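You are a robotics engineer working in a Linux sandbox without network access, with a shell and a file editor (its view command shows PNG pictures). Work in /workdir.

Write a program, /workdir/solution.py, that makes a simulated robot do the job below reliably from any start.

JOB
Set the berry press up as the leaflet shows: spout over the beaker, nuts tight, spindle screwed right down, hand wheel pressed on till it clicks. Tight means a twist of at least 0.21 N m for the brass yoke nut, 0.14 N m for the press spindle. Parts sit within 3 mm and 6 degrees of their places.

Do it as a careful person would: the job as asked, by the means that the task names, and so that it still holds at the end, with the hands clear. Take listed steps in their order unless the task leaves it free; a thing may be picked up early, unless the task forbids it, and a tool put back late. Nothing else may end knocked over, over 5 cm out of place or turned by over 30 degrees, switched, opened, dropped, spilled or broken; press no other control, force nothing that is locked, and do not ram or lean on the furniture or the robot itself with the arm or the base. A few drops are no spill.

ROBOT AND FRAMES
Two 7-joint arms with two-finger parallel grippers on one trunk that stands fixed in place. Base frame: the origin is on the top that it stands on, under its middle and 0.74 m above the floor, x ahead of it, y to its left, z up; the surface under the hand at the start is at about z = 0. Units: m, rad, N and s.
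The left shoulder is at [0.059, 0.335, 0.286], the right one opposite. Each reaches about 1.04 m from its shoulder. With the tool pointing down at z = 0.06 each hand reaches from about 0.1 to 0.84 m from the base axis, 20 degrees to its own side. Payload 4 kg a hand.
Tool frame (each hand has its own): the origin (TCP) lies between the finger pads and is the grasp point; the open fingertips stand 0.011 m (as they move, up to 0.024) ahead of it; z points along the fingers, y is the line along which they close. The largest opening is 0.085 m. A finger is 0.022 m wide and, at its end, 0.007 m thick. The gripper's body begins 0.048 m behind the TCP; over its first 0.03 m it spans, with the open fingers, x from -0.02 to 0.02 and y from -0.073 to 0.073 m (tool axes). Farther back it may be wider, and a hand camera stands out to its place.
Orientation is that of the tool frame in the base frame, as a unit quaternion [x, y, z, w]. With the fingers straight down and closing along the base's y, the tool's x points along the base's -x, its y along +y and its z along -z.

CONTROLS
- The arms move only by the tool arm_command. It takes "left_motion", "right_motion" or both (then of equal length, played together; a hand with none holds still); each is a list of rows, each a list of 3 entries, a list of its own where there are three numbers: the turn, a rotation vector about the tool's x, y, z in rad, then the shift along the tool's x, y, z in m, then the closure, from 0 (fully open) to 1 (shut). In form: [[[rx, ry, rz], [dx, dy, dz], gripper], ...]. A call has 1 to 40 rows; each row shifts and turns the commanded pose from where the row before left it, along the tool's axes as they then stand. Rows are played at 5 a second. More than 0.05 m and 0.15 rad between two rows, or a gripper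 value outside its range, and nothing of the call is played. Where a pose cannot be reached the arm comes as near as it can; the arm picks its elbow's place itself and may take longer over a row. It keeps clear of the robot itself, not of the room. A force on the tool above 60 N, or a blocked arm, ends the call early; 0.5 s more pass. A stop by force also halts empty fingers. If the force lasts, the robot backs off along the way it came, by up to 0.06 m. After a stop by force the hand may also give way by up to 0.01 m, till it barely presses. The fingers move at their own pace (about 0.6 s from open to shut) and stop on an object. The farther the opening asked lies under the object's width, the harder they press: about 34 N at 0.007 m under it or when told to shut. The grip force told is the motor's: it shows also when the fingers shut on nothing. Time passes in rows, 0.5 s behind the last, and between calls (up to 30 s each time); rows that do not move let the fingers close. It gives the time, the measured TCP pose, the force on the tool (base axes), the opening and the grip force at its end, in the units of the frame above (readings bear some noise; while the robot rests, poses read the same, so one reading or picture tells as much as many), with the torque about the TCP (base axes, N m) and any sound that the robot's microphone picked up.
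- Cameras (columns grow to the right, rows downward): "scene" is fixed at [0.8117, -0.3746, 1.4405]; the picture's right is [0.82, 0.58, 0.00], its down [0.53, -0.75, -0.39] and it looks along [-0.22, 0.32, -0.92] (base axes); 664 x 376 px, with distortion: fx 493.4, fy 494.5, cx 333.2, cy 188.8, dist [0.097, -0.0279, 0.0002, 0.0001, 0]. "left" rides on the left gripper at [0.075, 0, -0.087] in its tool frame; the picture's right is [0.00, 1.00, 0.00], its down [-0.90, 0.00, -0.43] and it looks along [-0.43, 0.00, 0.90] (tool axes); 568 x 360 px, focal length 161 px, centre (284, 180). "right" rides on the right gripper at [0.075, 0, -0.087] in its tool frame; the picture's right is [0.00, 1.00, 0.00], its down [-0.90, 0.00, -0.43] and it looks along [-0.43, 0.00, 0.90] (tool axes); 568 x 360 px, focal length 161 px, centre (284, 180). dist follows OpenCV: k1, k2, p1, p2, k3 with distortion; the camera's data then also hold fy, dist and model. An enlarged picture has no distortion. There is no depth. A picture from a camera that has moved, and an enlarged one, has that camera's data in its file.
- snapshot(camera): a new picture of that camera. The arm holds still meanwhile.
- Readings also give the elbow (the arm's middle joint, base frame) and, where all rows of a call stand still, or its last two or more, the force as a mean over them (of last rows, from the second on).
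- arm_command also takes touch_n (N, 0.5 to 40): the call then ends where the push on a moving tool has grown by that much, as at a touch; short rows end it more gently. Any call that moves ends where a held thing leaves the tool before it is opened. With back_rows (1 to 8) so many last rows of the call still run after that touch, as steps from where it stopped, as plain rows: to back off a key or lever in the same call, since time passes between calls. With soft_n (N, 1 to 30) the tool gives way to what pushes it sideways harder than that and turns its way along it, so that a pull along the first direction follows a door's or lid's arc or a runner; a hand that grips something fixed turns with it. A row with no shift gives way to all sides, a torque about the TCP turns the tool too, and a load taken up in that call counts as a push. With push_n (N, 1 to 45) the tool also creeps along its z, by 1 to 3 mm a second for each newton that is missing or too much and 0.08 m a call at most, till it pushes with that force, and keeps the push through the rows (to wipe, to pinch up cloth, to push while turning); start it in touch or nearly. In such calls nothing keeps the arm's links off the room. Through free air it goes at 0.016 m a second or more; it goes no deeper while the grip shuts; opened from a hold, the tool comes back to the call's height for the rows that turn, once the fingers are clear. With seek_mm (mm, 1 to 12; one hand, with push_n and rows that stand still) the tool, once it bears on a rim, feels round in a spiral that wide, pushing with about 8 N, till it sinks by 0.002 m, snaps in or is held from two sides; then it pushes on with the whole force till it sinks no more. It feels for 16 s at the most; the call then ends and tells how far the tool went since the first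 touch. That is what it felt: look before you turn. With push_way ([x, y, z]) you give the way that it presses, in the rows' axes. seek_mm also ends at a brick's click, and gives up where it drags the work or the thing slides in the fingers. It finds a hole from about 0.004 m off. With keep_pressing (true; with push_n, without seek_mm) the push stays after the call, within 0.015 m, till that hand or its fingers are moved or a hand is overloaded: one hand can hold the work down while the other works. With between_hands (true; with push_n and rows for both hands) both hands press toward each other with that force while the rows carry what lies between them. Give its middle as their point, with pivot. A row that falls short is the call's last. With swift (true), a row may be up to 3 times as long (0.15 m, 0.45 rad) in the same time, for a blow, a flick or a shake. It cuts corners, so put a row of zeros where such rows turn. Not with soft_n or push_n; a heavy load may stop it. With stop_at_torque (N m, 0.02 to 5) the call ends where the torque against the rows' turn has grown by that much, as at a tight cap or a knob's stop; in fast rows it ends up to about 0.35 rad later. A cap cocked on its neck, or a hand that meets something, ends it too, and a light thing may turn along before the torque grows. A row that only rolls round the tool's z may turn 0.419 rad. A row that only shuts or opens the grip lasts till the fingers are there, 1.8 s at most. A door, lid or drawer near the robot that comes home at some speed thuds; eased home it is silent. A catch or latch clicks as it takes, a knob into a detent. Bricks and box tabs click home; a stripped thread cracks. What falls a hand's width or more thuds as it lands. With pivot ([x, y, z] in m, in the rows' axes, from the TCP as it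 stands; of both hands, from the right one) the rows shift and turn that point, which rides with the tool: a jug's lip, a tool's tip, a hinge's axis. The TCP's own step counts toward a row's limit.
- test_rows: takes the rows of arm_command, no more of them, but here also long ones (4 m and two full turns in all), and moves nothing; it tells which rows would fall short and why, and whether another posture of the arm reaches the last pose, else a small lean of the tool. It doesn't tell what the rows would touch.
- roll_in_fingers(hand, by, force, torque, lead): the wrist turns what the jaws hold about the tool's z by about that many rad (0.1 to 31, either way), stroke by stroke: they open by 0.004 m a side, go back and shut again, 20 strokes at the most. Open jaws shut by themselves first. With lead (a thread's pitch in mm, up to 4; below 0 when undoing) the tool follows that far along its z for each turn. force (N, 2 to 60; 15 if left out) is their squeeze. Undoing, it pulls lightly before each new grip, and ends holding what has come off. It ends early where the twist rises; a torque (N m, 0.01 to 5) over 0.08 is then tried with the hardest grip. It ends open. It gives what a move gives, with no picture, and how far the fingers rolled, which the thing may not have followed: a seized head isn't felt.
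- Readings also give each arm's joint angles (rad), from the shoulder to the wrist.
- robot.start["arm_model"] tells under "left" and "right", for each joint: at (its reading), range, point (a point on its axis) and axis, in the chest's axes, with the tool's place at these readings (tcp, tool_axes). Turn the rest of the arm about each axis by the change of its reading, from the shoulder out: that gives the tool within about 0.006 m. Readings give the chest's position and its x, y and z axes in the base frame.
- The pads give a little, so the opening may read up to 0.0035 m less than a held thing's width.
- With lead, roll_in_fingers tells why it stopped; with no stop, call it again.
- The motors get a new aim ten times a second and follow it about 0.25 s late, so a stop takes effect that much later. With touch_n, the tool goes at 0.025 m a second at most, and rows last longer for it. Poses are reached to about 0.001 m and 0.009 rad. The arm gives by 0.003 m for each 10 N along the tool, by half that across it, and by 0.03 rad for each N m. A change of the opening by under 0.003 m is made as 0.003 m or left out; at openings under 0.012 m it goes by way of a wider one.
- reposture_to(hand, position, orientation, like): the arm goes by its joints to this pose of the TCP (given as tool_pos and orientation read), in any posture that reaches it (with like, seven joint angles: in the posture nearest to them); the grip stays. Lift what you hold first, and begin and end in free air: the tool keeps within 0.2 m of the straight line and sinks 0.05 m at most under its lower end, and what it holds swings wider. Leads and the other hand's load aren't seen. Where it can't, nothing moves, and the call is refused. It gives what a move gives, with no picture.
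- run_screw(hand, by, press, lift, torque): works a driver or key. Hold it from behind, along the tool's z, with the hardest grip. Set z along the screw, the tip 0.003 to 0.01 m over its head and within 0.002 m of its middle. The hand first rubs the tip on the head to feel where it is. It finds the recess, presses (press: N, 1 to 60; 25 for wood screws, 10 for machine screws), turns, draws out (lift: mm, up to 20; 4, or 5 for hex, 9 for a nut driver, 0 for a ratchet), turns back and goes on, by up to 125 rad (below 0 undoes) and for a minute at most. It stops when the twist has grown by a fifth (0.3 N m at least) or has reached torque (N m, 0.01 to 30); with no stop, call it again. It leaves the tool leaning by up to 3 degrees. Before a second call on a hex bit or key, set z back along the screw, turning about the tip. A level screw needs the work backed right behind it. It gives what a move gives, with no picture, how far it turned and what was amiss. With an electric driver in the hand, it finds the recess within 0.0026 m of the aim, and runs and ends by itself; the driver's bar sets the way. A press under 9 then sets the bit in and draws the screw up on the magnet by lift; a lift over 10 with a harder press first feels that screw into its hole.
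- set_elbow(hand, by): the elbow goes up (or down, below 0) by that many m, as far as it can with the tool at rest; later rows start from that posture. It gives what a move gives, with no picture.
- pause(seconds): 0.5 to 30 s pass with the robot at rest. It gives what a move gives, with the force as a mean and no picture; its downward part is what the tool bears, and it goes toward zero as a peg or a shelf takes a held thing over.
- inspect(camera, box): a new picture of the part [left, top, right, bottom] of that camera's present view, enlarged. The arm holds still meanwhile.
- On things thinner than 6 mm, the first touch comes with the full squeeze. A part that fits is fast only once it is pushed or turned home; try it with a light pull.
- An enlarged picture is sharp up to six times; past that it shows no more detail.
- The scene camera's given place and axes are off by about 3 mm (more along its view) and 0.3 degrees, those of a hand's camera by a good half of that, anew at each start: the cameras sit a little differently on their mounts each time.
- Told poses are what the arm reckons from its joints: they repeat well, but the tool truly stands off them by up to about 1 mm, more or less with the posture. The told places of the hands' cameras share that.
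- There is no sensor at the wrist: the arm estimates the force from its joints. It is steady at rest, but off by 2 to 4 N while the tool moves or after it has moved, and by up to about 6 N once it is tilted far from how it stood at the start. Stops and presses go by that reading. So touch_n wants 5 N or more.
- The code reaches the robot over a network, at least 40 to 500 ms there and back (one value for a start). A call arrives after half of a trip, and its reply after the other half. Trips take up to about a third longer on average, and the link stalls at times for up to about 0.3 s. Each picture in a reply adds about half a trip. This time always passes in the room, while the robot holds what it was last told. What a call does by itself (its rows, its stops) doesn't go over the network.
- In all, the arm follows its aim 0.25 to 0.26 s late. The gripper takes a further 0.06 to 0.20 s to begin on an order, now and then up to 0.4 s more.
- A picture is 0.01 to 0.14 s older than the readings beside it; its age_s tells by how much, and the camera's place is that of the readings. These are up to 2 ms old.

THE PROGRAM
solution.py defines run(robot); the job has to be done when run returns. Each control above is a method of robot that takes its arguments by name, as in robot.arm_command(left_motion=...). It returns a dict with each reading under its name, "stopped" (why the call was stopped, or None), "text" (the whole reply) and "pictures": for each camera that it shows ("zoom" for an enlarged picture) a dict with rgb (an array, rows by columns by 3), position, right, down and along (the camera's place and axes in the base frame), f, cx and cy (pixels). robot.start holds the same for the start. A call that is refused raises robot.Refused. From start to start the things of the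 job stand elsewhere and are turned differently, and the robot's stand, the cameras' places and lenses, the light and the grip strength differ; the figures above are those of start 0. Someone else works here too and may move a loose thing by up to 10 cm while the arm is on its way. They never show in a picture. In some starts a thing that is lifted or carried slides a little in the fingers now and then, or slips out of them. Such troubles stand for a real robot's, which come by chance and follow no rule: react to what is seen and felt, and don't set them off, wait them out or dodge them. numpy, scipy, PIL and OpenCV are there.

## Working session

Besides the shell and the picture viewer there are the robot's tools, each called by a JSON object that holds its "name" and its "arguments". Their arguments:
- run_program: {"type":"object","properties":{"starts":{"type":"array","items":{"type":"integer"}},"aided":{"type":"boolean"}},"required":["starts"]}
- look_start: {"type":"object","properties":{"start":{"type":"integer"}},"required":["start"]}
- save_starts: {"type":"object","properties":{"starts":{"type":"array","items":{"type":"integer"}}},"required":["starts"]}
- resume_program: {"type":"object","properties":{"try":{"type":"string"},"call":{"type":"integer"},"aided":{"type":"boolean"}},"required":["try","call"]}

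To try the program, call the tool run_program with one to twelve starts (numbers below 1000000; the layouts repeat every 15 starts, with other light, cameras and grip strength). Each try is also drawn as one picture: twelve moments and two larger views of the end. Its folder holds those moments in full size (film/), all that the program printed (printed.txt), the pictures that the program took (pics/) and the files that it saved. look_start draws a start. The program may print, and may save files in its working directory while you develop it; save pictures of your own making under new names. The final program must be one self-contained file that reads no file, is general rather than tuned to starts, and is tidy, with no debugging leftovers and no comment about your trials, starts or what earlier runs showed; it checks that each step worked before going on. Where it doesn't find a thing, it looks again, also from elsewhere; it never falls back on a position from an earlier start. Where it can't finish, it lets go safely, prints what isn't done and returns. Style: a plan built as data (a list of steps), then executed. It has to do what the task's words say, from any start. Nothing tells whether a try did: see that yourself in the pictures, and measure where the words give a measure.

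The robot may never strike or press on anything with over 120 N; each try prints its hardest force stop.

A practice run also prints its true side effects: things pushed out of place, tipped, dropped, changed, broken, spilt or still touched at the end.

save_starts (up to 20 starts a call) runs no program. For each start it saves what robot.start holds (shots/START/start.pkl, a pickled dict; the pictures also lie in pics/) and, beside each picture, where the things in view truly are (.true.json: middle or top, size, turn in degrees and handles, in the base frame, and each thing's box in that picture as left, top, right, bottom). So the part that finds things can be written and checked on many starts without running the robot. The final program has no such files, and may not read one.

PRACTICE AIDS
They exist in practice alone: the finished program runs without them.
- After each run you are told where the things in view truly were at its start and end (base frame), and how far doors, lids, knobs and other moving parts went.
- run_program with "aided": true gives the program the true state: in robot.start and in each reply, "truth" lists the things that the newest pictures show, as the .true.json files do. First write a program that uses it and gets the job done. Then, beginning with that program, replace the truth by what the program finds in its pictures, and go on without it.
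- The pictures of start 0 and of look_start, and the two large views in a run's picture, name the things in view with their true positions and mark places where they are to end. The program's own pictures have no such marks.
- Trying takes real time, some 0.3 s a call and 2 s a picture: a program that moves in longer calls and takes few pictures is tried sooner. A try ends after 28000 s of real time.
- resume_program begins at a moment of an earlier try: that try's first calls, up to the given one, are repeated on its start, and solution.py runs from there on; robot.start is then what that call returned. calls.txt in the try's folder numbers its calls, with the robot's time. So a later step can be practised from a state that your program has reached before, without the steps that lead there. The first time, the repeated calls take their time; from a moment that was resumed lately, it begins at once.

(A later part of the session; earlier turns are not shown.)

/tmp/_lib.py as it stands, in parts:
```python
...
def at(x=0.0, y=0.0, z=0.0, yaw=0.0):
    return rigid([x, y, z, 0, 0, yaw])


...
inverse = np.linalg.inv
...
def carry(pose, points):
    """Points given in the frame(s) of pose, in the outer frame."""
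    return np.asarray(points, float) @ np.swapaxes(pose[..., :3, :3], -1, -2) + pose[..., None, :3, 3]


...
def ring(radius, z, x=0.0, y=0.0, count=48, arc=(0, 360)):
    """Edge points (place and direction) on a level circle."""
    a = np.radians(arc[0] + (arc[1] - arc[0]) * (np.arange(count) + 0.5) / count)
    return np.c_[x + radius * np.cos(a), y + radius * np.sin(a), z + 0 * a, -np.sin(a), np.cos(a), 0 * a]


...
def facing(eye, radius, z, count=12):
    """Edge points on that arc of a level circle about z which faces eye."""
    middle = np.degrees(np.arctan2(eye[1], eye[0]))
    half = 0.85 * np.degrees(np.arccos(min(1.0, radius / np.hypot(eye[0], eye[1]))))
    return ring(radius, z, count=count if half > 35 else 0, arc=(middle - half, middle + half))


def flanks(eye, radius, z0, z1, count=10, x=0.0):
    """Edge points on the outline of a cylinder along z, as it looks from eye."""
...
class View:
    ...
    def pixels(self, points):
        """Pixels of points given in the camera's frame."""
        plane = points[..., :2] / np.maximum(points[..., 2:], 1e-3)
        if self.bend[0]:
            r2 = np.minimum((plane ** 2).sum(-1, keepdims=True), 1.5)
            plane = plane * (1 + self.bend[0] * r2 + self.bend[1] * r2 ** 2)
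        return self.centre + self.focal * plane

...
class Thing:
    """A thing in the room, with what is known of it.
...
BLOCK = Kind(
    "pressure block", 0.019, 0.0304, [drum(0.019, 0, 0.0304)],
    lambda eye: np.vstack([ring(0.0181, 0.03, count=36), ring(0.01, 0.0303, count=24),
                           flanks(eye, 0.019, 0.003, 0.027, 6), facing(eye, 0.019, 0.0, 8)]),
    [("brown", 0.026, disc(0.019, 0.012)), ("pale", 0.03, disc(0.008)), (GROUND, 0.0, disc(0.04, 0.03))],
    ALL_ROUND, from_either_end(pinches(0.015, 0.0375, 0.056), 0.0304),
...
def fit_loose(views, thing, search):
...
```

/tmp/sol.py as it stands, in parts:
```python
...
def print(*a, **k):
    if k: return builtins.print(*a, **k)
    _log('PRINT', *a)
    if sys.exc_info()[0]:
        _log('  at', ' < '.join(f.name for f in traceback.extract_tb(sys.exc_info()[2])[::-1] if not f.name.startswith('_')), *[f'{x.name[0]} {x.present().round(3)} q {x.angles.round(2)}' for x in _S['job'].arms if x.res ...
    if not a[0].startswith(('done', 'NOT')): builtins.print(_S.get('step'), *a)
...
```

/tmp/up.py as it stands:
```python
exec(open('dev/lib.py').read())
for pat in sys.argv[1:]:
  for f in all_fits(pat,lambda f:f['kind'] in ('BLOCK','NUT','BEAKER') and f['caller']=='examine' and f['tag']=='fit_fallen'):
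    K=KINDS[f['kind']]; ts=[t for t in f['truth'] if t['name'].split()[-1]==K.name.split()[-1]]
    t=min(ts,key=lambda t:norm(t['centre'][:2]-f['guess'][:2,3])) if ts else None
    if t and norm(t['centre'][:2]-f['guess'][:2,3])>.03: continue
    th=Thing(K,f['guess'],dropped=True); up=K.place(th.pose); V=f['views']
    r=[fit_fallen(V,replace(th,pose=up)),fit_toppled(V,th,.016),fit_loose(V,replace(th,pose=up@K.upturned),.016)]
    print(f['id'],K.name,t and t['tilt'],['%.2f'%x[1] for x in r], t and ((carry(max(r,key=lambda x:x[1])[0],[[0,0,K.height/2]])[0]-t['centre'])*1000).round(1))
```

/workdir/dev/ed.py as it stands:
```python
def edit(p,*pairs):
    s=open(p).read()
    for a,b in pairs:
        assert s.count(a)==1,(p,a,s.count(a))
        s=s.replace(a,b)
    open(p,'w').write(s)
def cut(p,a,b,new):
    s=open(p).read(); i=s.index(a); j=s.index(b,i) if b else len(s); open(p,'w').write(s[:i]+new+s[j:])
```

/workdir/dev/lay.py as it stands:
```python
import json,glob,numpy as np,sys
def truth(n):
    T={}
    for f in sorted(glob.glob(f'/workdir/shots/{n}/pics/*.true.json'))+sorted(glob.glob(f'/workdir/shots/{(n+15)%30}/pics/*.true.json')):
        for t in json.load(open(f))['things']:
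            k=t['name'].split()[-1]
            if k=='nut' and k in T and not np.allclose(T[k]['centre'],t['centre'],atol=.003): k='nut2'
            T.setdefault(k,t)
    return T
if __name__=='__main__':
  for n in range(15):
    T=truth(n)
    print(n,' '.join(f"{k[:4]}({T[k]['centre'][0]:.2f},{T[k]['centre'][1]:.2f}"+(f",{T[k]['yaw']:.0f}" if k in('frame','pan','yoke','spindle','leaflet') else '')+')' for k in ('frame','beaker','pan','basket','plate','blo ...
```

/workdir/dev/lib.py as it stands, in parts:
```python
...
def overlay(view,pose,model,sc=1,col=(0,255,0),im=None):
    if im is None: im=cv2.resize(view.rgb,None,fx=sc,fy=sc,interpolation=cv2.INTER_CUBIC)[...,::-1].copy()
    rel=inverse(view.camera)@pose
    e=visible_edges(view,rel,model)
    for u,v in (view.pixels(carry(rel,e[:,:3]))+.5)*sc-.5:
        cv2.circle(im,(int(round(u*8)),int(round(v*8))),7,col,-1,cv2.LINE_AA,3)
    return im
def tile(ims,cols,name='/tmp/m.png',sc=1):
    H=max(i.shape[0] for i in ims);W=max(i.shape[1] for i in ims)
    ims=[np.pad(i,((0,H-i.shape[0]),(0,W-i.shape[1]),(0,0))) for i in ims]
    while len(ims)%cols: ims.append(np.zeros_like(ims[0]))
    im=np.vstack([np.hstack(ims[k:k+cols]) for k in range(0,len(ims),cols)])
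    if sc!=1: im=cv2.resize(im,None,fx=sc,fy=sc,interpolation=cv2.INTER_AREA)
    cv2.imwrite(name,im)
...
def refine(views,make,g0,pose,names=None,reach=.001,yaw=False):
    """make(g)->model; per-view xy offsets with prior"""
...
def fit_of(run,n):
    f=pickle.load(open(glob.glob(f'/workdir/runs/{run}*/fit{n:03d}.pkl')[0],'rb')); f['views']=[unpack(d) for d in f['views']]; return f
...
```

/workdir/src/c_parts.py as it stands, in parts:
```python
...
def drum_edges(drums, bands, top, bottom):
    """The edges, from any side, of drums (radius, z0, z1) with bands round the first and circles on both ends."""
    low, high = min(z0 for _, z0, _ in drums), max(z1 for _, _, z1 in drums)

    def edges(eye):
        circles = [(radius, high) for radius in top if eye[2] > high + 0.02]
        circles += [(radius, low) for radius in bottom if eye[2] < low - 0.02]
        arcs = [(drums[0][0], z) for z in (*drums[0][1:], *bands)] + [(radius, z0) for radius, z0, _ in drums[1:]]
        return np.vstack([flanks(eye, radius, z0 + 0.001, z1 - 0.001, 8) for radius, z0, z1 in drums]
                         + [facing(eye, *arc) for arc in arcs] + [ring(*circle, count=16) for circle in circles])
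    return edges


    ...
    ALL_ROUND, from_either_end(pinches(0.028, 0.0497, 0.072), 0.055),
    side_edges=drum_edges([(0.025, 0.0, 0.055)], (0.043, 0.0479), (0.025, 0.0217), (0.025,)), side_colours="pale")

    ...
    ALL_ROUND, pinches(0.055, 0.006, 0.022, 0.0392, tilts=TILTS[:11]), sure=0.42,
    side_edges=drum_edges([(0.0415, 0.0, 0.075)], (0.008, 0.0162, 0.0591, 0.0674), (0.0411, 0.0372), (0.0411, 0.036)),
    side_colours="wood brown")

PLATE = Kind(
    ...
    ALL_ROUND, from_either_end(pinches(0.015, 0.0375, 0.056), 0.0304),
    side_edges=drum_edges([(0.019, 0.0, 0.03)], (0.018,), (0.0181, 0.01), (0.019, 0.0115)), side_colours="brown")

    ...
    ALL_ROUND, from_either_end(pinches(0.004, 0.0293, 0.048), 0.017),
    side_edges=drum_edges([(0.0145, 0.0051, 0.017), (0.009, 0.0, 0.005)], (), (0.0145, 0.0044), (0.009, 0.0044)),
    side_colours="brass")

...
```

```bash
cd /workdir; cat src/h_job.py src/i_plan.py
```

```text
# ---------------------------------------------------------------------------------------------
# The job: what is known of the table, and the skills that the steps are made of
# ---------------------------------------------------------------------------------------------

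PARTS = {"frame": FRAME, "yoke": YOKE, "basket": BASKET, "wheel": WHEEL, "pan": PAN, "holder": HOLDER, "plate": PLATE,
         "block": BLOCK, "beaker": BEAKER, "first nut": NUT, "second nut": NUT, "spindle": SPINDLE}
SURVEY_SPOTS = [(0.24, 0.1), (0.4, 0.36), (0.55, 0.12), (0.82, 0.08)]


class Job:
    def __init__(self, robot):
        self.start = robot.start
        self.readings = dict(robot.start)
        self.arms = [Arm(robot, self.readings, name) for name in ("left", "right")]
        self.room = Room(self.arms)
        self.parts = {name: Thing(kind, at(x=9.0)) for name, kind in PARTS.items()}
        self.parts["spindle"].beneath = self.parts["holder"]
        self.leaflet, self.wall = Thing(LEAFLET, np.eye(4)), Thing(WALL, np.eye(4))
        self.fixtures = [Thing(ROBOT_FEET, np.eye(4)), self.leaflet, self.wall]
        self.free_ground = np.zeros((0, 3))
        self.barred = []
        self.dice = np.random.default_rng(0)

    # Getting to know the table

    def get_ready(self):
        """Find the wall and the tall things before anything moves, then look the table over."""
        pictures = self.start["pictures"]
        uncalibrated = [arm for arm in self.arms if not arm.calibrate(pictures[arm.name])]
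        views = [arm.view(pictures[arm.name]) for arm in self.arms]
        survey = Survey(views + [View(pictures["scene"])])
        bodies = [arm.body() for arm in self.arms]
        survey.leave_out(bodies)
        self.leaflet.pose = survey.find_leaflet()
        survey.leave_out(bodies + [self.leaflet])
        self.wall.pose = survey.find_wall(self.leaflet.pose)
        frame, _ = next(survey.candidates(FRAME, self.fixtures, 1))
        self.room.things = self.fixtures + [Thing(UNSEEN_FRAME, frame)]
        for arm in self.arms:
            self.room.choose_rest(arm, frame)
        self.rest()
        for arm in uncalibrated:
            arm.calibrate(arm.call("snapshot", camera=arm.name)["pictures"][arm.name])
        self.survey(views)

    def rest(self, *arms):
        for arm in arms or sorted(self.arms, key=lambda arm: -norm(arm.present() - arm.rest)):
            if norm(arm.present() - arm.rest) > 0.02:
                self.room.retire(arm)
                arm.unwind()

    def survey(self, views, jitter=0.0):
        """Add views of the whole table to those given, and find the frame and all that is still loose."""
        for arm in self.arms:
            arm.set_fingers(FULL_OPENING, wait=False)
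            for x, y in SURVEY_SPOTS + self.dice.uniform(-jitter, jitter, (len(SURVEY_SPOTS), 2)):
                spot = np.array([x, arm.side * y, 0.0])
                stances = self.room.viewpoints(arm, spot, 0.42)
                if stances and min(thing.distance(spot) for thing in self.fixtures) > 0.03:
                    with suppress(NoRoute):
                        self.room.travel(arm, stances[0][1])
                        views.append(arm.look())
            self.rest(arm)
        self.find_parts(Survey(views + [View(arm.call("snapshot", camera="scene")["pictures"]["scene"])]))

    def find_parts(self, survey):
        survey.leave_out([self.leaflet])
        self.wall.pose = survey.find_wall(self.leaflet.pose)
        self.find_frame(survey)
        press = [thing for thing in self.parts.values() if thing.fitted]
        survey.leave_out([self.leaflet] + press)
        found = self.fixtures + press
        for thing in sorted(self.parts.values(), key=Thing.may_have_toppled):
            if not thing.fitted:
                thing.pose, thing.examined = survey.find(thing, found), False
                views = survey.nearest(thing.pose, thing.kind.edges)
                if thing.kind is PAN and views:
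                    thing.pose = level(fit_pan(views, thing, 0.003)[0], 0.0)
                found.append(thing)
        self.room.things = found
        spots = grid(np.arange(0.2, 0.8, 0.03), span(0.54, 0.03), [0])
        around = spots[:, None] + ring(0.08, 0, count=12)[:, :3]
        self.free_ground = spots[survey.share(GROUND, around).mean(1) > 0.6]

    def find_frame(self, survey):
        """Find the frame; if it has been moved since, what is fitted to it has gone along."""
        frame = self.parts["frame"]
        if not frame.fitted:
            frame.pose, frame.fitted = survey.find(frame, self.fixtures), True
            frame.pose, _ = survey.follow_frame(frame)
            return
        pose, support = survey.follow_frame(frame)
        shift = pose @ inverse(frame.pose)
        if support > 0.27 and norm(pose[:3, 3] - frame.pose[:3, 3]) + 0.1 * abs(yaw_of(shift)) > 0.006:
            for thing in self.parts.values():
                if thing.fitted:
                    thing.pose = shift @ thing.pose

    def look_round(self, spot, distance, points=None):
        """Two views of a spot from different sides, by the hand that gets at it best."""
        arm, stances = min(((arm, self.room.viewpoints(arm, spot, distance)) for arm in self.arms),
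                           key=lambda pair: pair[1][4][0] if len(pair[1]) > 4 else np.inf)
        if not stances:
            return []
        eyes = (tool_pose([stance for _, stance in stances]) @ LENS)[:, :3, 3]
        costs = np.array([cost for cost, _ in stances]) + self.dice.uniform(0, 0.15, len(stances))
        pairs = np.add.outer(costs, costs) - 12 * np.minimum(norm(eyes[:, None] - eyes, axis=2), 0.13)
        views = []
        arm.set_fingers(FULL_OPENING, wait=False)
        for index in np.unravel_index(pairs.argmin(), pairs.shape):
            with suppress(NoRoute):
                self.room.travel(arm, stances[index][1])
                views.append(arm.look(points, 0.02, [self.parts["frame"]]))
        self.rest(arm)
        return views

    def examine(self, thing):
        """Measure a thing that may lean on another, and that other, from two sides."""
        other, spot = thing.beneath, thing.points().mean(0)
        near = other and norm(other.pose[:3, 3] - spot) < 0.11
        views = self.look_round(spot, 0.2, np.vstack([thing.points(), other.points()]) if near else thing.points())
        if not views:
            raise thing.missed(f"no hand can look at the {thing.kind.name}")
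        if near:
            pose, support = fit_standing(views, other, 0.01, turn=0.15)
            other.pose = pose if support > 0.4 else other.pose
        if thing.may_have_toppled():
            thing.pose, _ = fit_dropped(views, thing)
        elif lean_of(thing.pose) < 1:
            thing.pose, _ = fit_fallen(views, thing)
        locate(views, thing, 0.016)
        thing.examined = True

    def free_spots(self, thing, count=12):
        """Free places on the table for a thing, roomy and handy ones first."""
        spots = self.free_ground
        others = [other for other in self.room.things if other is not thing]
        room = np.min([other.distance(spots + [0, 0, z]) for other in others for z in (0.008, 0.08)], axis=0)
        room -= max(thing.kind.radius, thing.kind.height / 2)
        reach = np.min([abs(norm(spots[:, :2] - arm.shoulder[:2], axis=1) - 0.48) for arm in self.arms], axis=0)
        merit = np.minimum(room, 0.08) - 0.15 * reach - 0.06 * norm(spots - thing.pose[:3, 3], axis=1)
        chosen = []
        for index in np.argsort(-merit):
            if room[index] > 0.02 and all(norm(spots[index] - spot) > 0.05 for spot in chosen):
                chosen.append(spots[index])
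        return np.array(chosen[:count]).reshape(-1, 3)

    # Taking and letting go

    def hover(self, arm, grasp):
        arm.set_fingers(FULL_OPENING, wait=False)
        self.room.travel(arm, arm.within_reach(arm.stance(grasp @ at(z=-HOVER))))

    def take(self, way, thing):
        arm, grip = way.arm, way.grip
        self.barred.append(way.grasp(thing))
        self.hover(arm, way.grasp(thing))
        locate([arm.look(thing.points(), 0.02)], thing, 0.008 if thing.examined else 0.016)
        cost = self.room.costs(arm, way.grasp(thing)[None], grip.gap, self.room.obstacles(arm, thing), least=0)
        if cost == np.inf or norm(way.grasp(thing) - self.barred[-1]) > 1:
            raise Trouble(f"the {thing.kind.name} needs another grip")
        arm.grip = grip
        arm.set_fingers(grip.gap, wait=False)
        arm.withdraw(way.grasp(thing) @ at(z=-0.035))
        locate([arm.look(thing.points(), 0.006)], thing, 0.004)
        arm.glide(way.grasp(thing), 0.004, slack=0.0006, touch_n=10)
        arm.set_fingers(0)
        if not arm.holds():
            raise Lost(f"the fingers missed the {thing.kind.name}")
        self.barred.pop()
        arm.load, arm.held, thing.fitted, thing.missed_at = thing, inverse(grip.pose), False, []
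        arm.withdraw(raised(arm.pose, HOVER), 0.008)

    @staticmethod
    def let_go(arm):
        arm.load = arm.grip = None
        arm.set_fingers(min(arm.opening + 0.011, FULL_OPENING))
        arm.withdraw(arm.pose @ at(z=-0.05), 0.008)

    def lay_down(self, arm, goal):
        """Set what an arm holds on the table."""
        thing = arm.load
        self.room.travel(arm, arm.within_reach(arm.stance(raised(goal, HOVER) @ inverse(arm.held))))
        measure_load(arm)
        arm.glide(raised(goal, 0.012) @ inverse(arm.held), 0.012)
        arm.sink(0.016)
        self.let_go(arm)
        thing.pose, thing.examined = goal, False

    # Fitting a part to the press

    def peek(self, arm, over, base, mark):
        """Go beside the stance over a seat, and measure the seat past the load."""
        points = base.points(mark)
        turns = np.radians(np.arange(0, 360, 30))
        stances = over + np.array([[far * np.cos(turn), far * np.sin(turn), up, 0, 0, 0]
                                   for far in (0.04, 0.07, 0.1) for turn in turns for up in (0.0, 0.03, 0.07, 0.12)])
        poses = tool_pose(stances)
        rays = (poses @ arm.lens)[:, :3, 3] - points.mean(0)
        outline = self.room.outline(arm.opening, arm.load, arm.held)
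        gap = self.room.clearance(placed(poses, outline), self.room.obstacles(arm))
        merit = (arm.would_see(poses, points[::len(points) // 40 + 1]) - 1.5 * norm(rays, axis=1)
                 + rays[:, 2] / norm(rays, axis=1) - 0.5 * norm(stances - over, axis=1)
                 - 9 * (gap < 0.014) - 9 * (arm.ease(stances) < 0.002))
        turn = 0.05 if base.kind is FRAME and np.ptp(points, axis=0).max() > 0.1 else 0.0
        for _ in range(3):
            best = merit.argmax()
            merit -= 0.5 * (norm(stances - stances[best], axis=1) < 0.06)
            with suppress(NoRoute):
                self.room.travel(arm, stances[best])
                pose, support = fit_standing([arm.look(points, 0.01, [arm.load])], base, 0.007, mark, turn)
                if support >= base.kind.sure:
                    base.pose = level(pose, base.pose[2, 3])
                    return
        raise Lost(f"the place for the {arm.load.kind.name} is not where it was")

    def stand_over(self, thing, grips, mark, stroke=0.0):
        """Bring a hand down to one of the grips on a part that is on the press, with room to roll by stroke."""
        for arm in sorted(self.arms, key=lambda arm: norm(arm.pose[:3, 3] - thing.pose[:3, 3])):
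            planner = Planner(self.room, thing)
            costs = planner.costs(arm, thing.pose, grips)
            poses = thing.pose @ planner.turns @ np.array([grip.pose for grip in grips])[:, None]
            for pose in self.barred:
                costs += norm(poses - pose, axis=(2, 3)) < 0.8
            if costs.min() < np.inf:
                break
            self.rest(arm)
        else:
            raise Trouble(f"no hand can get at the {thing.kind.name}")
        best = np.unravel_index(costs.argmin(), costs.shape)
        grip, grasp = grips[best[0]], inverse(thing.pose) @ poses[best]
        self.barred.append(poses[best])
        self.hover(arm, raised(poses[best], -0.04))
        arm.reposture(self.room.postures(arm, arm.angles, self.room.obstacles(arm), stroke)[0])
        pose, support = fit_standing([arm.look(thing.points(mark), 0.01)], thing, 0.005, mark)
        if support < thing.kind.sure:
            raise Lost(f"the {thing.kind.name} is not where it was put")
        thing.pose = level(pose, thing.pose[2, 3])
        arm.grip = grip
        arm.set_fingers(grip.gap, wait=False)
        arm.withdraw(thing.pose @ grasp @ at(z=-0.025))
        arm.glide(thing.pose @ grasp, 0.004, slack=0.0005, touch_n=10)
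        return arm

    def check_seat(self, arm, thing, seat, edges=None):
        """Look whether a part that was let go sits where it should."""
        thing.pose = seat
        view = arm.look(thing.points(edges), 0.01, [self.parts["frame"]])
        pose, support = fit_seated([view], thing, edges)
        if support < thing.kind.sure or not thing.kind.sits(pose, seat):
            raise Lost(f"the {thing.kind.name} does not seem to sit in its place")
        thing.pose, thing.fitted = level(pose, seat[2, 3]), True

    # When a step has gone wrong

    def free_hands(self):
        """Set down what a hand still holds, and bring both hands out of the way."""
        for arm in self.arms:
            if arm.load:
                self.lay_down(arm, self.place_for_load(arm))
            elif arm.grip:
                self.let_go(arm)
        self.rest()

    def place_for_load(self, arm):
        thing = arm.load
        ground = LYING_CENTRED if thing.kind is SPINDLE else thing.kind.upturned if arm.held[2, 2] > 0 else np.eye(4)
        goals = np.array([at(*spot, yaw=yaw) @ ground for spot in self.free_spots(thing) for yaw in ALL_ROUND[::2]])
        costs = self.room.costs(arm, goals.reshape(-1, 4, 4) @ inverse(arm.held), arm.grip.gap,
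                                self.room.obstacles(arm), (0, 0.03), (0.03,))
        if not np.isfinite(costs).any():
            raise Trouble(f"there is no place to set the {thing.kind.name} down")
        return goals[(costs + 0.003 * np.arange(len(costs)) + self.dice.uniform(0, 0.3, len(costs))).argmin()]

    def search_seat(self, thing, seat, edges):
        """Look for a part that was last known over its seat; tells whether it is on or about it."""
        if norm(thing.pose[:2, 3] - seat[:2, 3]) > 0.05 or len(thing.missed_at) > 1:
            return False
        thing.pose = seat
        views = self.look_round(thing.points(edges).mean(0), 0.2, thing.points(edges))
        pose, support = fit_fallen(views, thing, edges) if views else (seat, 0.0)
        if support >= 0.5:
            thing.fitted = thing.kind.sits(pose, seat)
            thing.pose = at(*pose[:2, 3], seat[2, 3], yaw_of(pose)) if thing.fitted else pose
        return support >= 0.5

    def search_table(self, thing):
        """Look again at the table, and most closely about where a thing was."""
        self.survey(self.look_round(thing.pose[:3, 3] * [1, 1, 0], 0.36), jitter=0.04)


# ---------------------------------------------------------------------------------------------
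# The steps and the plan
# ---------------------------------------------------------------------------------------------

ATTEMPTS = 10
STROKE = 3.0


@dataclass
class Step:
    words: str
    part: str

    def look_again(self, job):
        job.search_table(job.parts[self.part])


@dataclass
class Put(Step):
    """Fetch a part and set it on another, the base.

    mark: the base's edges that show the seat. x, y: the seat in the base's frame. height: of the
    part's foot over the table once it sits. drop: how far it goes down after it could first touch.
    """
    base: str
    mark: object
    height: float
    drop: float
    x: float = 0.0
    y: float = 0.0
    check: object = None

    def seat(self, job):
        base = job.parts[self.base].pose
        return at(*carry(base, [[self.x, self.y, 0]])[0, :2], self.height, yaw_of(base))

    def do(self, job):
        thing = job.parts[self.part]
        if thing.fitted:
            return
        way = self.choose_way(job, thing)
        arm, turn = way.arm, inverse(self.seat(job)) @ way.goal
        job.take(way, thing)
        if not any(self.lower(job, arm, turn, seek) for seek in (4, 6, 9)):
            raise Trouble(f"the {thing.kind.name} does not go into its place")
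        job.let_go(arm)
        job.check_seat(arm, thing, self.seat(job) @ turn, self.check)

    def look_again(self, job):
        if not job.search_seat(job.parts[self.part], self.seat(job), self.check):
            super().look_again(job)

    def choose_way(self, job, thing):
        """A way from where the part is to its seat; where there is none, it is first laid somewhere handier."""
        for _ in range(3):
            job.rest()
            doubtful = lean_of(thing.pose) > 1 or thing.may_have_toppled() or thing.doubts(thing.pose)
            if doubtful and not thing.examined:
                job.examine(thing)
            planner = Planner(job.room, thing)
            way = planner.direct(self.seat(job), self.drop + 0.012, job.barred)
            if way:
                return way
            way = planner.aside(self.seat(job), job.free_spots(thing), job.barred)
            if not way:
                break
            job.take(way, thing)
            job.lay_down(way.arm, way.goal)
        job.barred.clear()
        raise thing.missed(f"no hand can bring the {thing.kind.name} to its place")

    def lower(self, job, arm, turn, seek):
        """Set the load on its seat by sight and touch; tells whether it rests at the right height, or is caught."""
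        def tool(above):
            return raised(self.seat(job) @ turn, above) @ inverse(arm.held)

        def over():
            return arm.within_reach(arm.stance(tool(self.drop + 0.012)))

        job.peek(arm, over(), job.parts[self.base], self.mark)
        measure_load(arm)
        job.room.travel(arm, over())
        if not measure_load(arm):
            return False
        arm.glide(tool(self.drop + 0.004), 0.005, slack=0.0004)
        arm.sink(self.drop + 0.012)
        for above, feel in ((0.002, {}), (0.003, {"seek_mm": seek})):
            if arm.load.pose[2, 3] > self.height + above:
                arm.bear_down(8, **feel)
        proud = arm.load.pose[2, 3] - self.height
        clear = raised(arm.pose, self.drop + 0.012 - proud)
        if -0.005 < proud <= 0.0035 or arm.sink(-0.008, force=15):
            return True
        arm.withdraw(clear, 0.005)
        return False


@dataclass
class Screw(Step):
    """Turn a part that sits on its thread until it is tight, at about the given height."""
    grips: list
    mark: object
    lead: float
    torque: float
    height: float

    def do(self, job):
        thing = job.parts[self.part]
        arm = job.stand_over(thing, self.grips, self.mark, STROKE)
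        wound_back = inverse(thing.pose) @ arm.pose @ at(yaw=-STROKE / 2)
        for _ in range(20):
            arm.glide(thing.pose @ wound_back, slack=0.0006)
            reply = arm.call("roll_in_fingers", hand=arm.name, by=STROKE, force=15, lead=self.lead, torque=self.torque)
            sunk = float(reply["fingers rolled"]) / (2 * np.pi) * self.lead / 1000
            thing.pose = raised(thing.pose, -min(sunk, thing.pose[2, 3] - self.height))
            if reply["stopped"]:
                break
        job.let_go(arm)
        if "torque" not in (reply["stopped"] or ""):
            raise Trouble(f"the {thing.kind.name} did not come tight")
        if thing.pose[2, 3] > self.height + 0.0025:
            raise Trouble(f"the {thing.kind.name} jams before it is right down")
        job.check_seat(arm, thing, level(thing.pose, self.height), self.mark)


@dataclass
class Press(Step):
    """Push a part down with the shut fingers until it clicks."""
    forces: tuple

    def do(self, job):
        thing = job.parts[self.part]
        arm = job.stand_over(thing, pinches(thing.kind.height + 0.004, 0.0, 0.0, tilts=TILTS[:5]), None)
        arm.sink(0.008)
        for force in self.forces:
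            heard = arm.bear_down(force, 10)["text"]
            if "snap" in heard or "click" in heard:
                break
        else:
            raise Trouble(f"the {thing.kind.name} did not click")
        job.let_go(arm)
        job.check_seat(arm, thing, thing.pose)


NUT_GRIPS = pinches(0.004, 0.0293, 0.044, tilts=TILTS[:3])
SPINDLE_GRIPS = pinches(0.076, 0.0276, 0.044, tilts=TILTS[:3])

PLAN = [
    Put("stand the beaker in its ring", "beaker", "frame", FRAME.edges, 0.015, 0.008, y=BEAKER_Y),
    Put("set the pan on the frame, spout over the beaker", "pan", "frame", FRAME.edges, 0.078, 0.008),
    Put("set the basket in the pan", "basket", "frame", post_edges, 0.089, 0.02, check=rim_of_basket),
    Put("lay the plate in the basket", "plate", "frame", post_edges, 0.139, 0.025, check=knob_edges),
    Put("set the block on the plate", "block", "frame", post_edges, 0.151, 0.016),
    Put("set the yoke on the posts", "yoke", "frame", post_edges, 0.2, 0.032),
    Put("start the first nut", "first nut", "frame", yoke_end_edges(1), 0.2235, 0.008, x=POST_X),
    Screw("tighten the first nut", "first nut", NUT_GRIPS, NUT.edges, 1.25, 0.32, 0.216),
    Put("start the second nut", "second nut", "frame", yoke_end_edges(-1), 0.2235, 0.008, x=-POST_X),
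    Screw("tighten the second nut", "second nut", NUT_GRIPS, NUT.edges, 1.25, 0.32, 0.216),
    Put("stand the spindle in the yoke", "spindle", "yoke", bush_edges, 0.195, 0.027, check=head_edges),
    Screw("screw the spindle right down", "spindle", SPINDLE_GRIPS, head_edges, 3.0, 0.26, 0.183),
    Put("set the hand wheel on the spindle", "wheel", "spindle", head_edges, 0.263, 0.016),
    Press("press the hand wheel on till it clicks", "wheel", (28, 36, 44)),
]


def carry_out(step, job):
    """Do a step; after a mishap, free the hands, look again where needed and try anew."""
    job.barred.clear()
    lost = False
    for attempt in range(ATTEMPTS):
        try:
            if attempt:
                job.free_hands()
            if lost:
                step.look_again(job)
                lost = False
            return step.do(job)
        except Trouble as trouble:
            print(f"  {trouble}")
            lost = lost or isinstance(trouble, Lost)
    raise Trouble(f"{ATTEMPTS} attempts failed")


def run(robot):
    job = Job(robot)
    steps = list(PLAN)
    try:
        job.get_ready()
        while steps:
            carry_out(steps[0], job)
            print("done:", steps.pop(0).words)
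    except Exception as trouble:  # whatever it is, the hands still have to be freed
        print("stopped:", trouble)
    try:
        job.free_hands()
    except Trouble as trouble:
        print("could not bring the hands clear:", trouble)
    for step in steps:
        print("NOT done:", step.words)
```

```bash
cd /workdir; cat src/b_vision.py | sed -n 1,240p
```

```text
# ---------------------------------------------------------------------------------------------
# Pictures, and fitting a part's edges to them
# ---------------------------------------------------------------------------------------------

def ring(radius, z, x=0.0, y=0.0, count=48, arc=(0, 360)):
    """Edge points (place and direction) on a level circle."""
    a = np.radians(arc[0] + (arc[1] - arc[0]) * (np.arange(count) + 0.5) / count)
    return np.c_[x + radius * np.cos(a), y + radius * np.sin(a), z + 0 * a, -np.sin(a), np.cos(a), 0 * a]


def stroke(start, end, count=12):
    """Edge points on a straight line."""
    way = np.subtract(end, start)
    return np.c_[np.linspace(start, end, count), np.tile(way / norm(way), (count, 1))]


def border(x0, x1, y0, y1, z, step=0.005):
    """Edge points on a level rectangle."""
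    corners = np.array([[x0, y0, z], [x1, y0, z], [x1, y1, z], [x0, y1, z], [x0, y0, z]])
    return np.vstack([stroke(a, b, int(norm(b - a) / step) + 3)[1:-1] for a, b in zip(corners, corners[1:])])


def facing(eye, radius, z, count=12):
    """Edge points on that arc of a level circle about z which faces eye."""
    middle = np.degrees(np.arctan2(eye[1], eye[0]))
    half = 0.85 * np.degrees(np.arccos(min(1.0, radius / np.hypot(eye[0], eye[1]))))
    return ring(radius, z, count=count if half > 35 else 0, arc=(middle - half, middle + half))


def flanks(eye, radius, z0, z1, count=10, x=0.0):
    """Edge points on the outline of a cylinder along z, as it looks from eye."""
    off = np.arccos(min(1.0, radius / np.hypot(eye[0] - x, eye[1])))
    sides = np.arctan2(eye[1], eye[0] - x) + np.array([-off, off])
    return np.vstack([stroke([x + radius * np.cos(a), radius * np.sin(a), z0],
                             [x + radius * np.cos(a), radius * np.sin(a), z1], count if off > 0.6 else 0)
                      for a in sides])


def along(grain, ways):
    """How well a picture's grain runs along some unit directions (-1 to 1)."""
    return grain[..., 0] * (ways[..., 0] ** 2 - ways[..., 1] ** 2) + grain[..., 1] * 2 * ways[..., 0] * ways[..., 1]


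class View:
    """A picture, with the pose of its camera (x right, y down, z ahead)."""

    def __init__(self, picture, camera=None, tool=None, opening=0.0, screens=()):
        self.rgb = np.asarray(picture["rgb"])
        self.focal = np.array([picture["f"], picture.get("fy", picture["f"])])
        self.centre = np.array([picture["cx"], picture["cy"]]) - 0.5
        self.bend = picture.get("dist", (0.0, 0.0))[:2]
        self.size = np.array(self.rgb.shape[1::-1])
        if camera is None:
            camera = frame_from(*[picture[k] for k in ("right", "down", "along", "position")])
        self.camera, self.tool, self.opening = camera, tool, opening
        self.screen(screens)

    @cached_property
    def tones(self):
        return np.sqrt(self.rgb.astype(np.float32))

    @cached_property
    def blueness(self):
        logs = np.log(cv2.GaussianBlur(self.rgb.astype(np.float32), (0, 0), 1.0) + 12)
        return logs[..., 2] - logs[..., 0]

    @cached_property
    def grain(self):
        """At each pixel, the direction of the edge there, as the cosine and sine of twice its angle."""
        smooth = cv2.GaussianBlur(self.tones, (0, 0), 1.0)
        gx, gy = (cv2.Sobel(smooth, cv2.CV_32F, *order, scale=1 / 8) for order in ((1, 0), (0, 1)))
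        power = (gx ** 2 + gy ** 2).sum(2) + 0.12 ** 2
        return np.dstack([(gy ** 2 - gx ** 2).sum(2), -2 * (gx * gy).sum(2)]) / power[..., None]

    def pixels(self, points):
        """Pixels of points given in the camera's frame."""
        plane = points[..., :2] / np.maximum(points[..., 2:], 1e-3)
        if self.bend[0]:
            r2 = np.minimum((plane ** 2).sum(-1, keepdims=True), 1.5)
            plane = plane * (1 + self.bend[0] * r2 + self.bend[1] * r2 ** 2)
        return self.centre + self.focal * plane

    @cached_property
    def rays(self):
        """Unit rays (camera's frame) through the middles of squares of 4 x 4 pixels."""
        spots = np.dstack(np.meshgrid(*[np.arange(1.5, size, 4) for size in self.size]))
        plane = (spots - self.centre) / self.focal
        plane /= 1 + self.bend[0] * (plane ** 2).sum(2, keepdims=True)
        rays = np.dstack([plane, np.ones(plane.shape[:2])])
        return rays / norm(rays, axis=2, keepdims=True)

    def screen(self, things):
        """Take note of things that stand in the way of the view."""
        rays = self.rays @ self.camera[:3, :3].T
        eye = self.camera[:3, 3]
        depths = [thing.depths(eye, rays) for thing in things if thing.distance(eye) > 0.01]
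        self.depths = np.min(depths, axis=0) if depths else None

    def unscreened(self, points):
        """Which points (camera's frame) are in the picture and not behind a thing."""
        spots = self.pixels(points)
        seen = ((spots > 2) & (spots < self.size - 3)).all(-1)
        if self.depths is not None:
            columns, rows = np.moveaxis(np.clip(spots, 0, self.size - 1).astype(int) // 4, -1, 0)
            seen &= self.depths[rows, columns] > norm(points, axis=-1) - 0.006
        return seen

    def shows(self, points):
        """Which points (camera's frame) are in the picture and neither behind a thing nor behind the hand."""
        seen = self.unscreened(points)
        if self.tool is not None:
            mount = inverse(self.tool) @ self.camera
            eye, rays = mount[:3, 3], points @ mount[:3, :3].T + 1e-9
            for low, high in hand_boxes(self.opening):
                first, last = (low - eye) / rays, (high - eye) / rays
                enter, leave = np.minimum(first, last).max(-1), np.maximum(first, last).min(-1)
                seen &= (enter > leave) | (enter > 1) | (leave < 0)
        return seen

    def sample(self, image, spots):
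        """Values of an image at rows and columns of pixels; nothing beyond its border."""
        spots = np.clip(spots, -9, 9999).astype(np.float32)
        return cv2.remap(image, spots[..., 0], spots[..., 1], cv2.INTER_LINEAR)

    def outline(self, relative, edges):
        """Pixels and unit directions of edge points, for pose(s) relative to the camera."""
        spots = self.pixels(carry(relative, edges[:, :3]))
        ways = self.pixels(carry(relative, edges[:, :3] + 1e-3 * edges[:, 3:])) - spots
        return spots, ways / (norm(ways, axis=-1, keepdims=True) + 1e-9)

    def agreement(self, relative, edges, blur):
        """For each of many poses, how well the picture's edges run along the model's (-1 to 1)."""
        depth = carry(relative[len(relative) // 2], edges[:, :3])[:, 2].mean()
        grain = cv2.GaussianBlur(self.grain, (0, 0), max(0.8, blur * self.focal[0] / depth))
        scores = []
        for chunk in np.array_split(relative, len(relative) // 2000 + 1):
            spots, ways = self.outline(chunk, edges)
            scores.append(along(self.sample(grain, spots), ways).mean(1))
        return np.concatenate(scores)

    def find_edges(self, relative, edges, reach):
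        """The picture's edge near each model point: pixel, normal, metres a pixel, found or not."""
        spots, ways = self.outline(relative, edges)
        normals = ways[:, ::-1] * [1, -1]
        scale = carry(relative, edges[:, :3])[:, 2] / self.focal[0]
        wide = np.maximum(reach / scale, 1.5)
        steps = span(wide.max() + 3, 0.5)
        lines = spots[:, None] + steps[:, None] * normals[:, None]
        profile = sum(self.sample(self.tones, lines + side * ways[:, None]) for side in (-1.5, 0, 1.5))
        slope = norm(gaussian_filter1d(profile, 1.6, axis=1, order=1), axis=2)
        before, here, after = slope[:, :-2], slope[:, 1:-1], slope[:, 2:]
        away = steps[1:-1] / wide[:, None]
        peak = (here >= before) & (here > after) & (here > 0.12) & (abs(away) < 1)
        best = (peak * np.sqrt(here) * (1 - 0.6 * away ** 2)).argmax(1)
        pick = np.arange(len(spots)), best
        fine = 0.25 * (before[pick] - after[pick]) / (before[pick] - 2 * here[pick] + after[pick] - 1e-9)
        spots = spots + (steps[1:-1][best] + np.clip(fine, -0.5, 0.5))[:, None] * normals
        grain = sum(self.sample(self.grain, (spots + side * ways)[None])[0] for side in (-2, 0, 2))
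        return spots, normals, scale, peak[pick] & (along(grain, ways) > 0.7 * norm(grain, axis=1) + 0.1)


def visible_edges(view, relative, model):
    edges = model(inverse(relative)[:3, 3])
    return edges[view.shows(carry(relative, edges[:, :3]))]


def best_trial(views, model, pose, trials, blur):
    """Of some trial poses about a pose, the one that the views agree with best, and their agreement summed."""
    scores = np.zeros(len(trials))
    for view in views:
        edges = visible_edges(view, inverse(view.camera) @ pose, model)
        if len(edges):
            scores += view.agreement(inverse(view.camera) @ trials, edges[::len(edges) // 60 + 1], blur)
    return trials[scores.argmax()], max(scores.max(), 0.0)


def fit_edges(views, model, relatives, leeway, trials=None, reach=0.0012):
    """Fit the edges of a model to some views.

    relatives(x) gives the model's pose in each view's camera for the unknowns x, which are expected
    to lie within leeway of zero. The fit begins at the best few of the trials. Returns x and the share
    of the model's visible edges that the pictures bear out.
    """
    trials = np.zeros((1, 6)) if trials is None else trials
    scores = np.zeros(len(trials))
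    for view, first, many in zip(views, relatives(np.zeros(6)), relatives(trials)):
        edges = visible_edges(view, first, model)
        if len(edges) and len(trials) > 1:
            scores += view.agreement(many, edges[::len(edges) // 120 + 1], reach / 2)
    fits = []
    while len(fits) < 4 and scores.max() > -np.inf and not any(support > 0.8 for _, support in fits):
        start = trials[scores.argmax()]
        fits.append(settle(views, model, relatives, np.asarray(leeway, float), start.copy(), reach))
        scores[norm((trials - start) * [1, 1, 1, 0.06, 0.06, 0.06], axis=1) < 2 * reach] = -np.inf
    return fits[int(np.argmax([support - 0.02 * rank for rank, (_, support) in enumerate(fits)]))]


def settle(views, model, relatives, leeway, x, reach):
    """Draw the model's edges, from x on, to the nearest edges of the pictures."""
    free = np.flatnonzero(leeway)
    nudges = np.vstack([np.zeros(len(x)), 1e-5 * np.eye(len(x))[free]])
    support = 0.0
    for width in reach * np.array([1.3, 1.0, 0.7, 0.5, 0.4]):
        sets = [visible_edges(view, relative, model) for view, relative in zip(views, relatives(x))]
        if min((len(edges) for edges in sets), default=0) < 10:
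            return x, 0.0
        found = [view.find_edges(relative, edges, width)
                 for view, relative, edges in zip(views, relatives(x), sets)]
        for _ in range(4):
            rows, weights, good = [], [], []
            for view, many, edges, (spots, normals, scale, real) in zip(
                    views, relatives(x + nudges), sets, found):
                gaps = ((view.pixels(carry(many, edges[:, :3])) - spots) * normals).sum(-1) * scale
                slack = np.maximum(width / 3, 0.5 * scale)
                rows.append(gaps.T)
                weights.append(real / (1 + (gaps[0] / slack) ** 2) * 12 / len(edges) / 1.5e-4 ** 2)
                good.append(real & (abs(gaps[0]) < np.maximum(3e-4, 0.8 * scale)))
            rows, weights = np.vstack(rows), np.concatenate(weights)
            slopes = (rows[:, 1:] - rows[:, :1]) / 1e-5
            stiff = leeway[free] ** -2
            x[free] -= np.linalg.solve(slopes.T * weights @ slopes + np.diag(stiff),
                                       slopes.T * weights @ rows[:, 0] + stiff * x[free])
            support = float(np.concatenate(good).mean())
    return x, support


def fit_pose(views, model, guess, leeway, trials=None, axes=None, reach=0.0012):
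    """The pose near guess that the views bear out best; the unknowns are shifts and turns in axes."""
    axes = guess if axes is None else axes
    rest = inverse(axes) @ guess
    leads = [inverse(view.camera) @ axes for view in views]
    x, support = fit_edges(views, model, lambda x: [lead @ rigid(x) @ rest for lead in leads],
                           leeway, trials, reach)
    return axes @ rigid(x) @ rest, support
```

```bash
cd /workdir; cat > /tmp/ub.py <<'E'
exec(open('dev/lib.py').read())
ims=[]
for run,n in (('041_start49',9),('041_start49',15),('041_start49',21),('041_start50',9),('041_start50',15)):
    f=fit_of(run,n)
    t=[t for t in f['truth'] if t['name'].endswith('block')][0]
    print(run,n,f['kind'],f['tag'],t['tilt'],t['centre'],[v.rgb.shape for v in f['views']])
    for v in f['views']:
        P=at(*t['centre'][:2],0)@BLOCK.upturned
        c=v.pixels(carry(inverse(v.camera),[t['centre']]))[0]
        im=v.rgb[...,::-1]
        h=90
        x0,y0=int(max(c[0]-h,0)),int(max(c[1]-h,0))
        ims.append(cv2.resize(im[y0:y0+2*h,x0:x0+2*h],(300,300),interpolation=cv2.INTER_CUBIC))
tile(ims,4)
E
python3 /tmp/ub.py
```

```text
041_start49 9 BLOCK fit_fallen 180 [0.52, -0.494, 0.015] [(360, 568, 3), (360, 568, 3)]
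041_start49 15 BLOCK fit_fallen 180 [0.52, -0.494, 0.015] [(360, 568, 3), (360, 568, 3)]
041_start49 21 BLOCK fit_fallen 180 [0.52, -0.494, 0.015] [(360, 568, 3), (360, 568, 3)]
041_start50 9 BLOCK fit_fallen 180 [0.46, -0.211, 0.015] [(360, 568, 3), (360, 568, 3)]
041_start50 15 BLOCK fit_fallen 180 [0.46, -0.211, 0.015] [(360, 568, 3), (360, 568, 3)]
```

View /tmp/m.png

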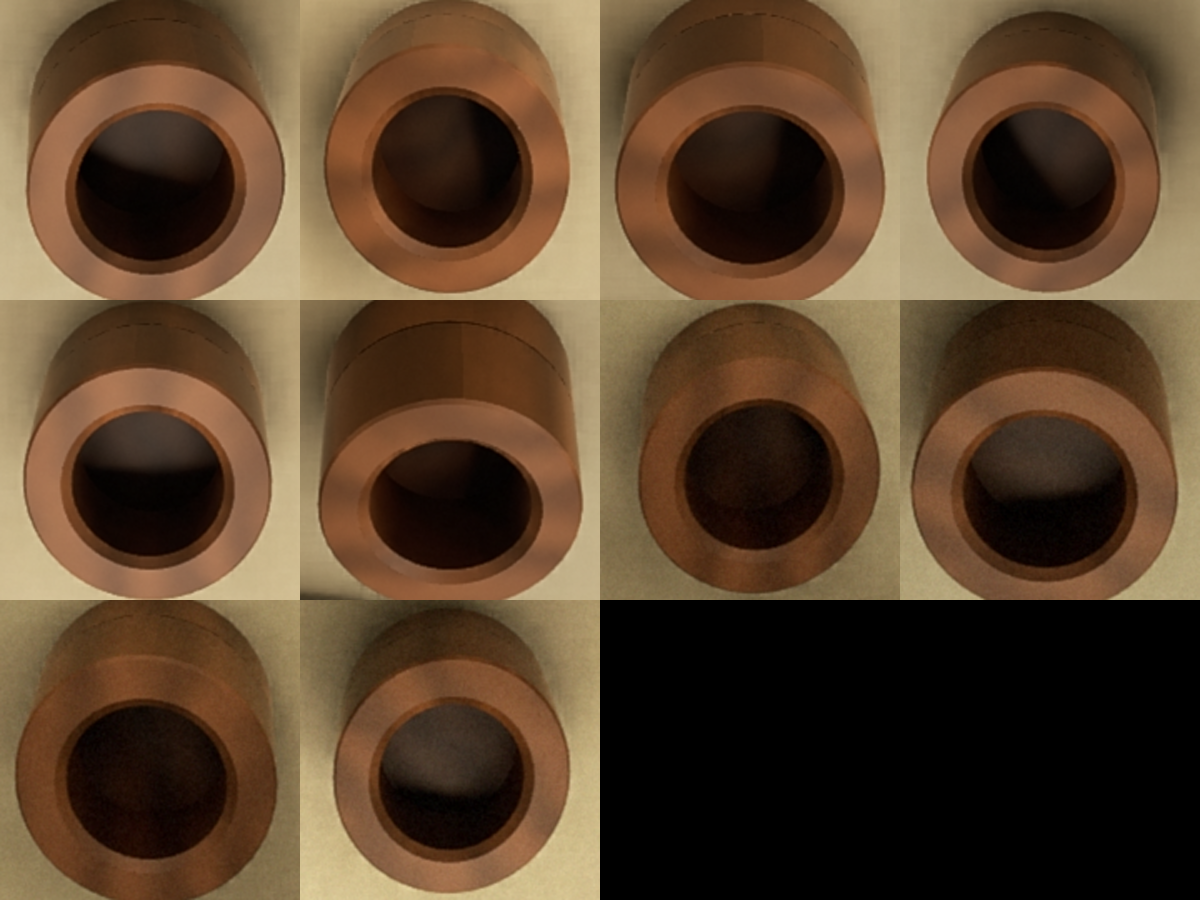

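```bash
cd /workdir; cat > /tmp/ub2.py <<'E'
exec(open('dev/lib.py').read())
ims=[]
def make(g):
    def e(eye):
        return np.vstack([ring(g[0],0,count=36),ring(g[1],0,count=24),ring(g[2],g[3],count=24),flanks(eye,g[4],.002,.028,8),facing(eye,g[4],g[5],10),facing(eye,g[4],g[6],10)])
    return e
for run,n in (('041_start49',9),('041_start49',15),('041_start49',21),('041_start50',9),('041_start50',15)):
    f=fit_of(run,n)
    t=[t for t in f['truth'] if t['name'].endswith('block')][0]
    P=at(*t['centre'][:2],0)@BLOCK.upturned
    P,s=fit_loose(f['views'],Thing(BLOCK,P),.004)
    P=at(*P[:2,3],0)@BLOCK.upturned
    g,P=refine(f['views'],make,[.0184,.0130,.0117,.0012,.019,.018,.029],P,reach=.0007)
    for v in f['views']:
        c=v.pixels(carry(inverse(v.camera),[t['centre']]))[0]*2
        im=overlay(v,P,make(g),2)
        h=200
        x0,y0=int(max(c[0]-h,0)),int(max(c[1]-h,0))
        ims.append(cv2.resize(im[y0:y0+2*h,x0:x0+2*h],(400,400),interpolation=cv2.INTER_CUBIC))
tile(ims[:6],3)
E
python3 /tmp/ub2.py
```

```text
g [18.57 13.19 11.64  1.88 18.94 17.64 29.41] pose [-0.0004 -0.0001 -0.    ] support 0.9
g [18.55 13.19 11.63  1.8  18.91 18.02 29.3 ] pose [-0.0002 -0.0003 -0.    ] support 0.91
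g [18.57 13.17 11.63  1.82 18.83 18.69 29.44] pose [-0.0001 -0.0004 -0.    ] support 0.9
g [18.57 13.22 11.64  1.86 18.85 17.78 29.57] pose [-0.0002  0.     -0.    ] support 0.87
g [18.62 13.2  11.66  1.97 18.91 17.8  29.69] pose [ 0.0003  0.0001 -0.    ] support 0.84
```

```bash
cd /workdir; cat > /tmp/e.py <<'E'
exec(open('dev/ed.py').read())
edit('src/c_parts.py',
('''    """The edges, from any side, of drums (radius, z0, z1) with bands round the first and circles on both ends."""
    low, high = min(z0 for _, z0, _ in drums), max(z1 for _, _, z1 in drums)

    def edges(eye):
        circles = [(radius, high) for radius in top if eye[2] > high + 0.02]
        circles += [(radius, low) for radius in bottom if eye[2] < low - 0.02]
        arcs''','''    """The edges, from any side, of drums (radius, z0, z1).

    bands: the heights of lines round the first. top, bottom: the circles (radius, z) that show on each end.
    """
    def edges(eye):
        circles = [(radius, z) for radius, z in top if eye[2] > z + 0.02]
        circles += [(radius, z) for radius, z in bottom if eye[2] < z - 0.02]
        arcs'''),
('''    side_edges=drum_edges([(0.025, 0.0, 0.055)], (0.043, 0.0479), (0.025, 0.0217), (0.025,)), side_colours="pale")''',
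'''    side_edges=drum_edges([(0.025, 0.0, 0.055)], (0.043, 0.0479), [(0.025, 0.055), (0.0217, 0.055)], [(0.025, 0.0)]),
    side_colours="pale")'''),
('''    side_edges=drum_edges([(0.0415, 0.0, 0.075)], (0.008, 0.0162, 0.0591, 0.0674), (0.0411, 0.0372), (0.0411, 0.036)),
''','''    side_edges=drum_edges([(0.0415, 0.0, 0.075)], (0.008, 0.0162, 0.0591, 0.0674),
                          [(0.0411, 0.075), (0.0372, 0.075)], [(0.0411, 0.0), (0.036, 0.0)]),
'''),
('''    side_edges=drum_edges([(0.019, 0.0, 0.03)], (0.018,), (0.0181, 0.01), (0.019, 0.0115)), side_colours="brown")''',
'''    side_edges=drum_edges([(0.0189, 0.0003, 0.0296)], (0.018,), [(0.0181, 0.03), (0.01, 0.0303)],
                          [(0.0186, 0.0), (0.0132, 0.0), (0.0116, 0.0019)]),
    side_colours="brown")'''),
('''    side_edges=drum_edges([(0.0145, 0.0051, 0.017), (0.009, 0.0, 0.005)], (), (0.0145, 0.0044), (0.009, 0.0044)),
''','''    side_edges=drum_edges([(0.0145, 0.0051, 0.017), (0.009, 0.0, 0.005)], (), [(0.0145, 0.017), (0.0044, 0.017)],
                          [(0.0145, 0.0051), (0.009, 0.0), (0.0044, 0.0)]),
'''))
E
python3 /tmp/e.py; time python3 /tmp/up.py '04*' 2>&1 | tail -60
```

```text
040_45:10 beaker 90 ['0.10', '0.62', '0.26'] [ 0.   0.1 -0.7]
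040_46:10 beaker 90 ['0.13', '0.70', '0.19'] [-0.1 -0.  -1.5]
040_48:10 beaker 90 ['0.15', '0.66', '0.21'] [ 0.  -0.7 -0.5]
040_49:10 beaker 91 ['0.19', '0.75', '0.24'] [ 0.2  0.3 -1.2]
040_50:10 beaker 90 ['0.13', '0.59', '0.21'] [-0.8  0.2 -0.6]
040_50:16 beaker 90 ['0.21', '0.65', '0.23'] [-0.6  0.1 -0.1]
041_45:9 pressure block 78 ['0.14', '0.29', '0.19'] [ 1.2  5.5 -6.4]
041_46:10 pressure block 90 ['0.19', '0.75', '0.21'] [ 0.6  0.2 -0.8]
041_46:22 nut 90 ['0.36', '0.61', '0.35'] [-1.1 -0.4  0.1]
041_46:32 nut 90 ['0.33', '0.54', '0.31'] [ 0.1  5.1 -0.7]
041_46:38 nut 90 ['0.31', '0.59', '0.29'] [-0.2  0.1 -0.3]
041_47:22 nut 90 ['0.34', '0.71', '0.34'] [ 0.6 -0.3 -0.7]
041_48:10 pressure block 90 ['0.27', '0.84', '0.28'] [0.6 0.1 0.6]
041_48:26 nut 90 ['0.34', '0.60', '0.34'] [-0.4  0.3 -0.3]
041_49:9 pressure block 180 ['0.41', '0.19', '0.56'] [-0.2 -0.2 -0.7]
041_49:15 pressure block 180 ['0.45', '0.18', '0.55'] [-0.5 -0.1 -0.3]
041_49:21 pressure block 180 ['0.52', '0.35', '0.69'] [-0.1  0.1 -0.6]
041_50:9 pressure block 180 ['0.49', '0.30', '0.59'] [-0.5 -0.5 -0.6]
041_50:15 pressure block 180 ['0.47', '0.31', '0.62'] [-0.1 -0.2 -0.6]
real	0m17.927s
user	0m17.676s
sys	0m0.879s
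```

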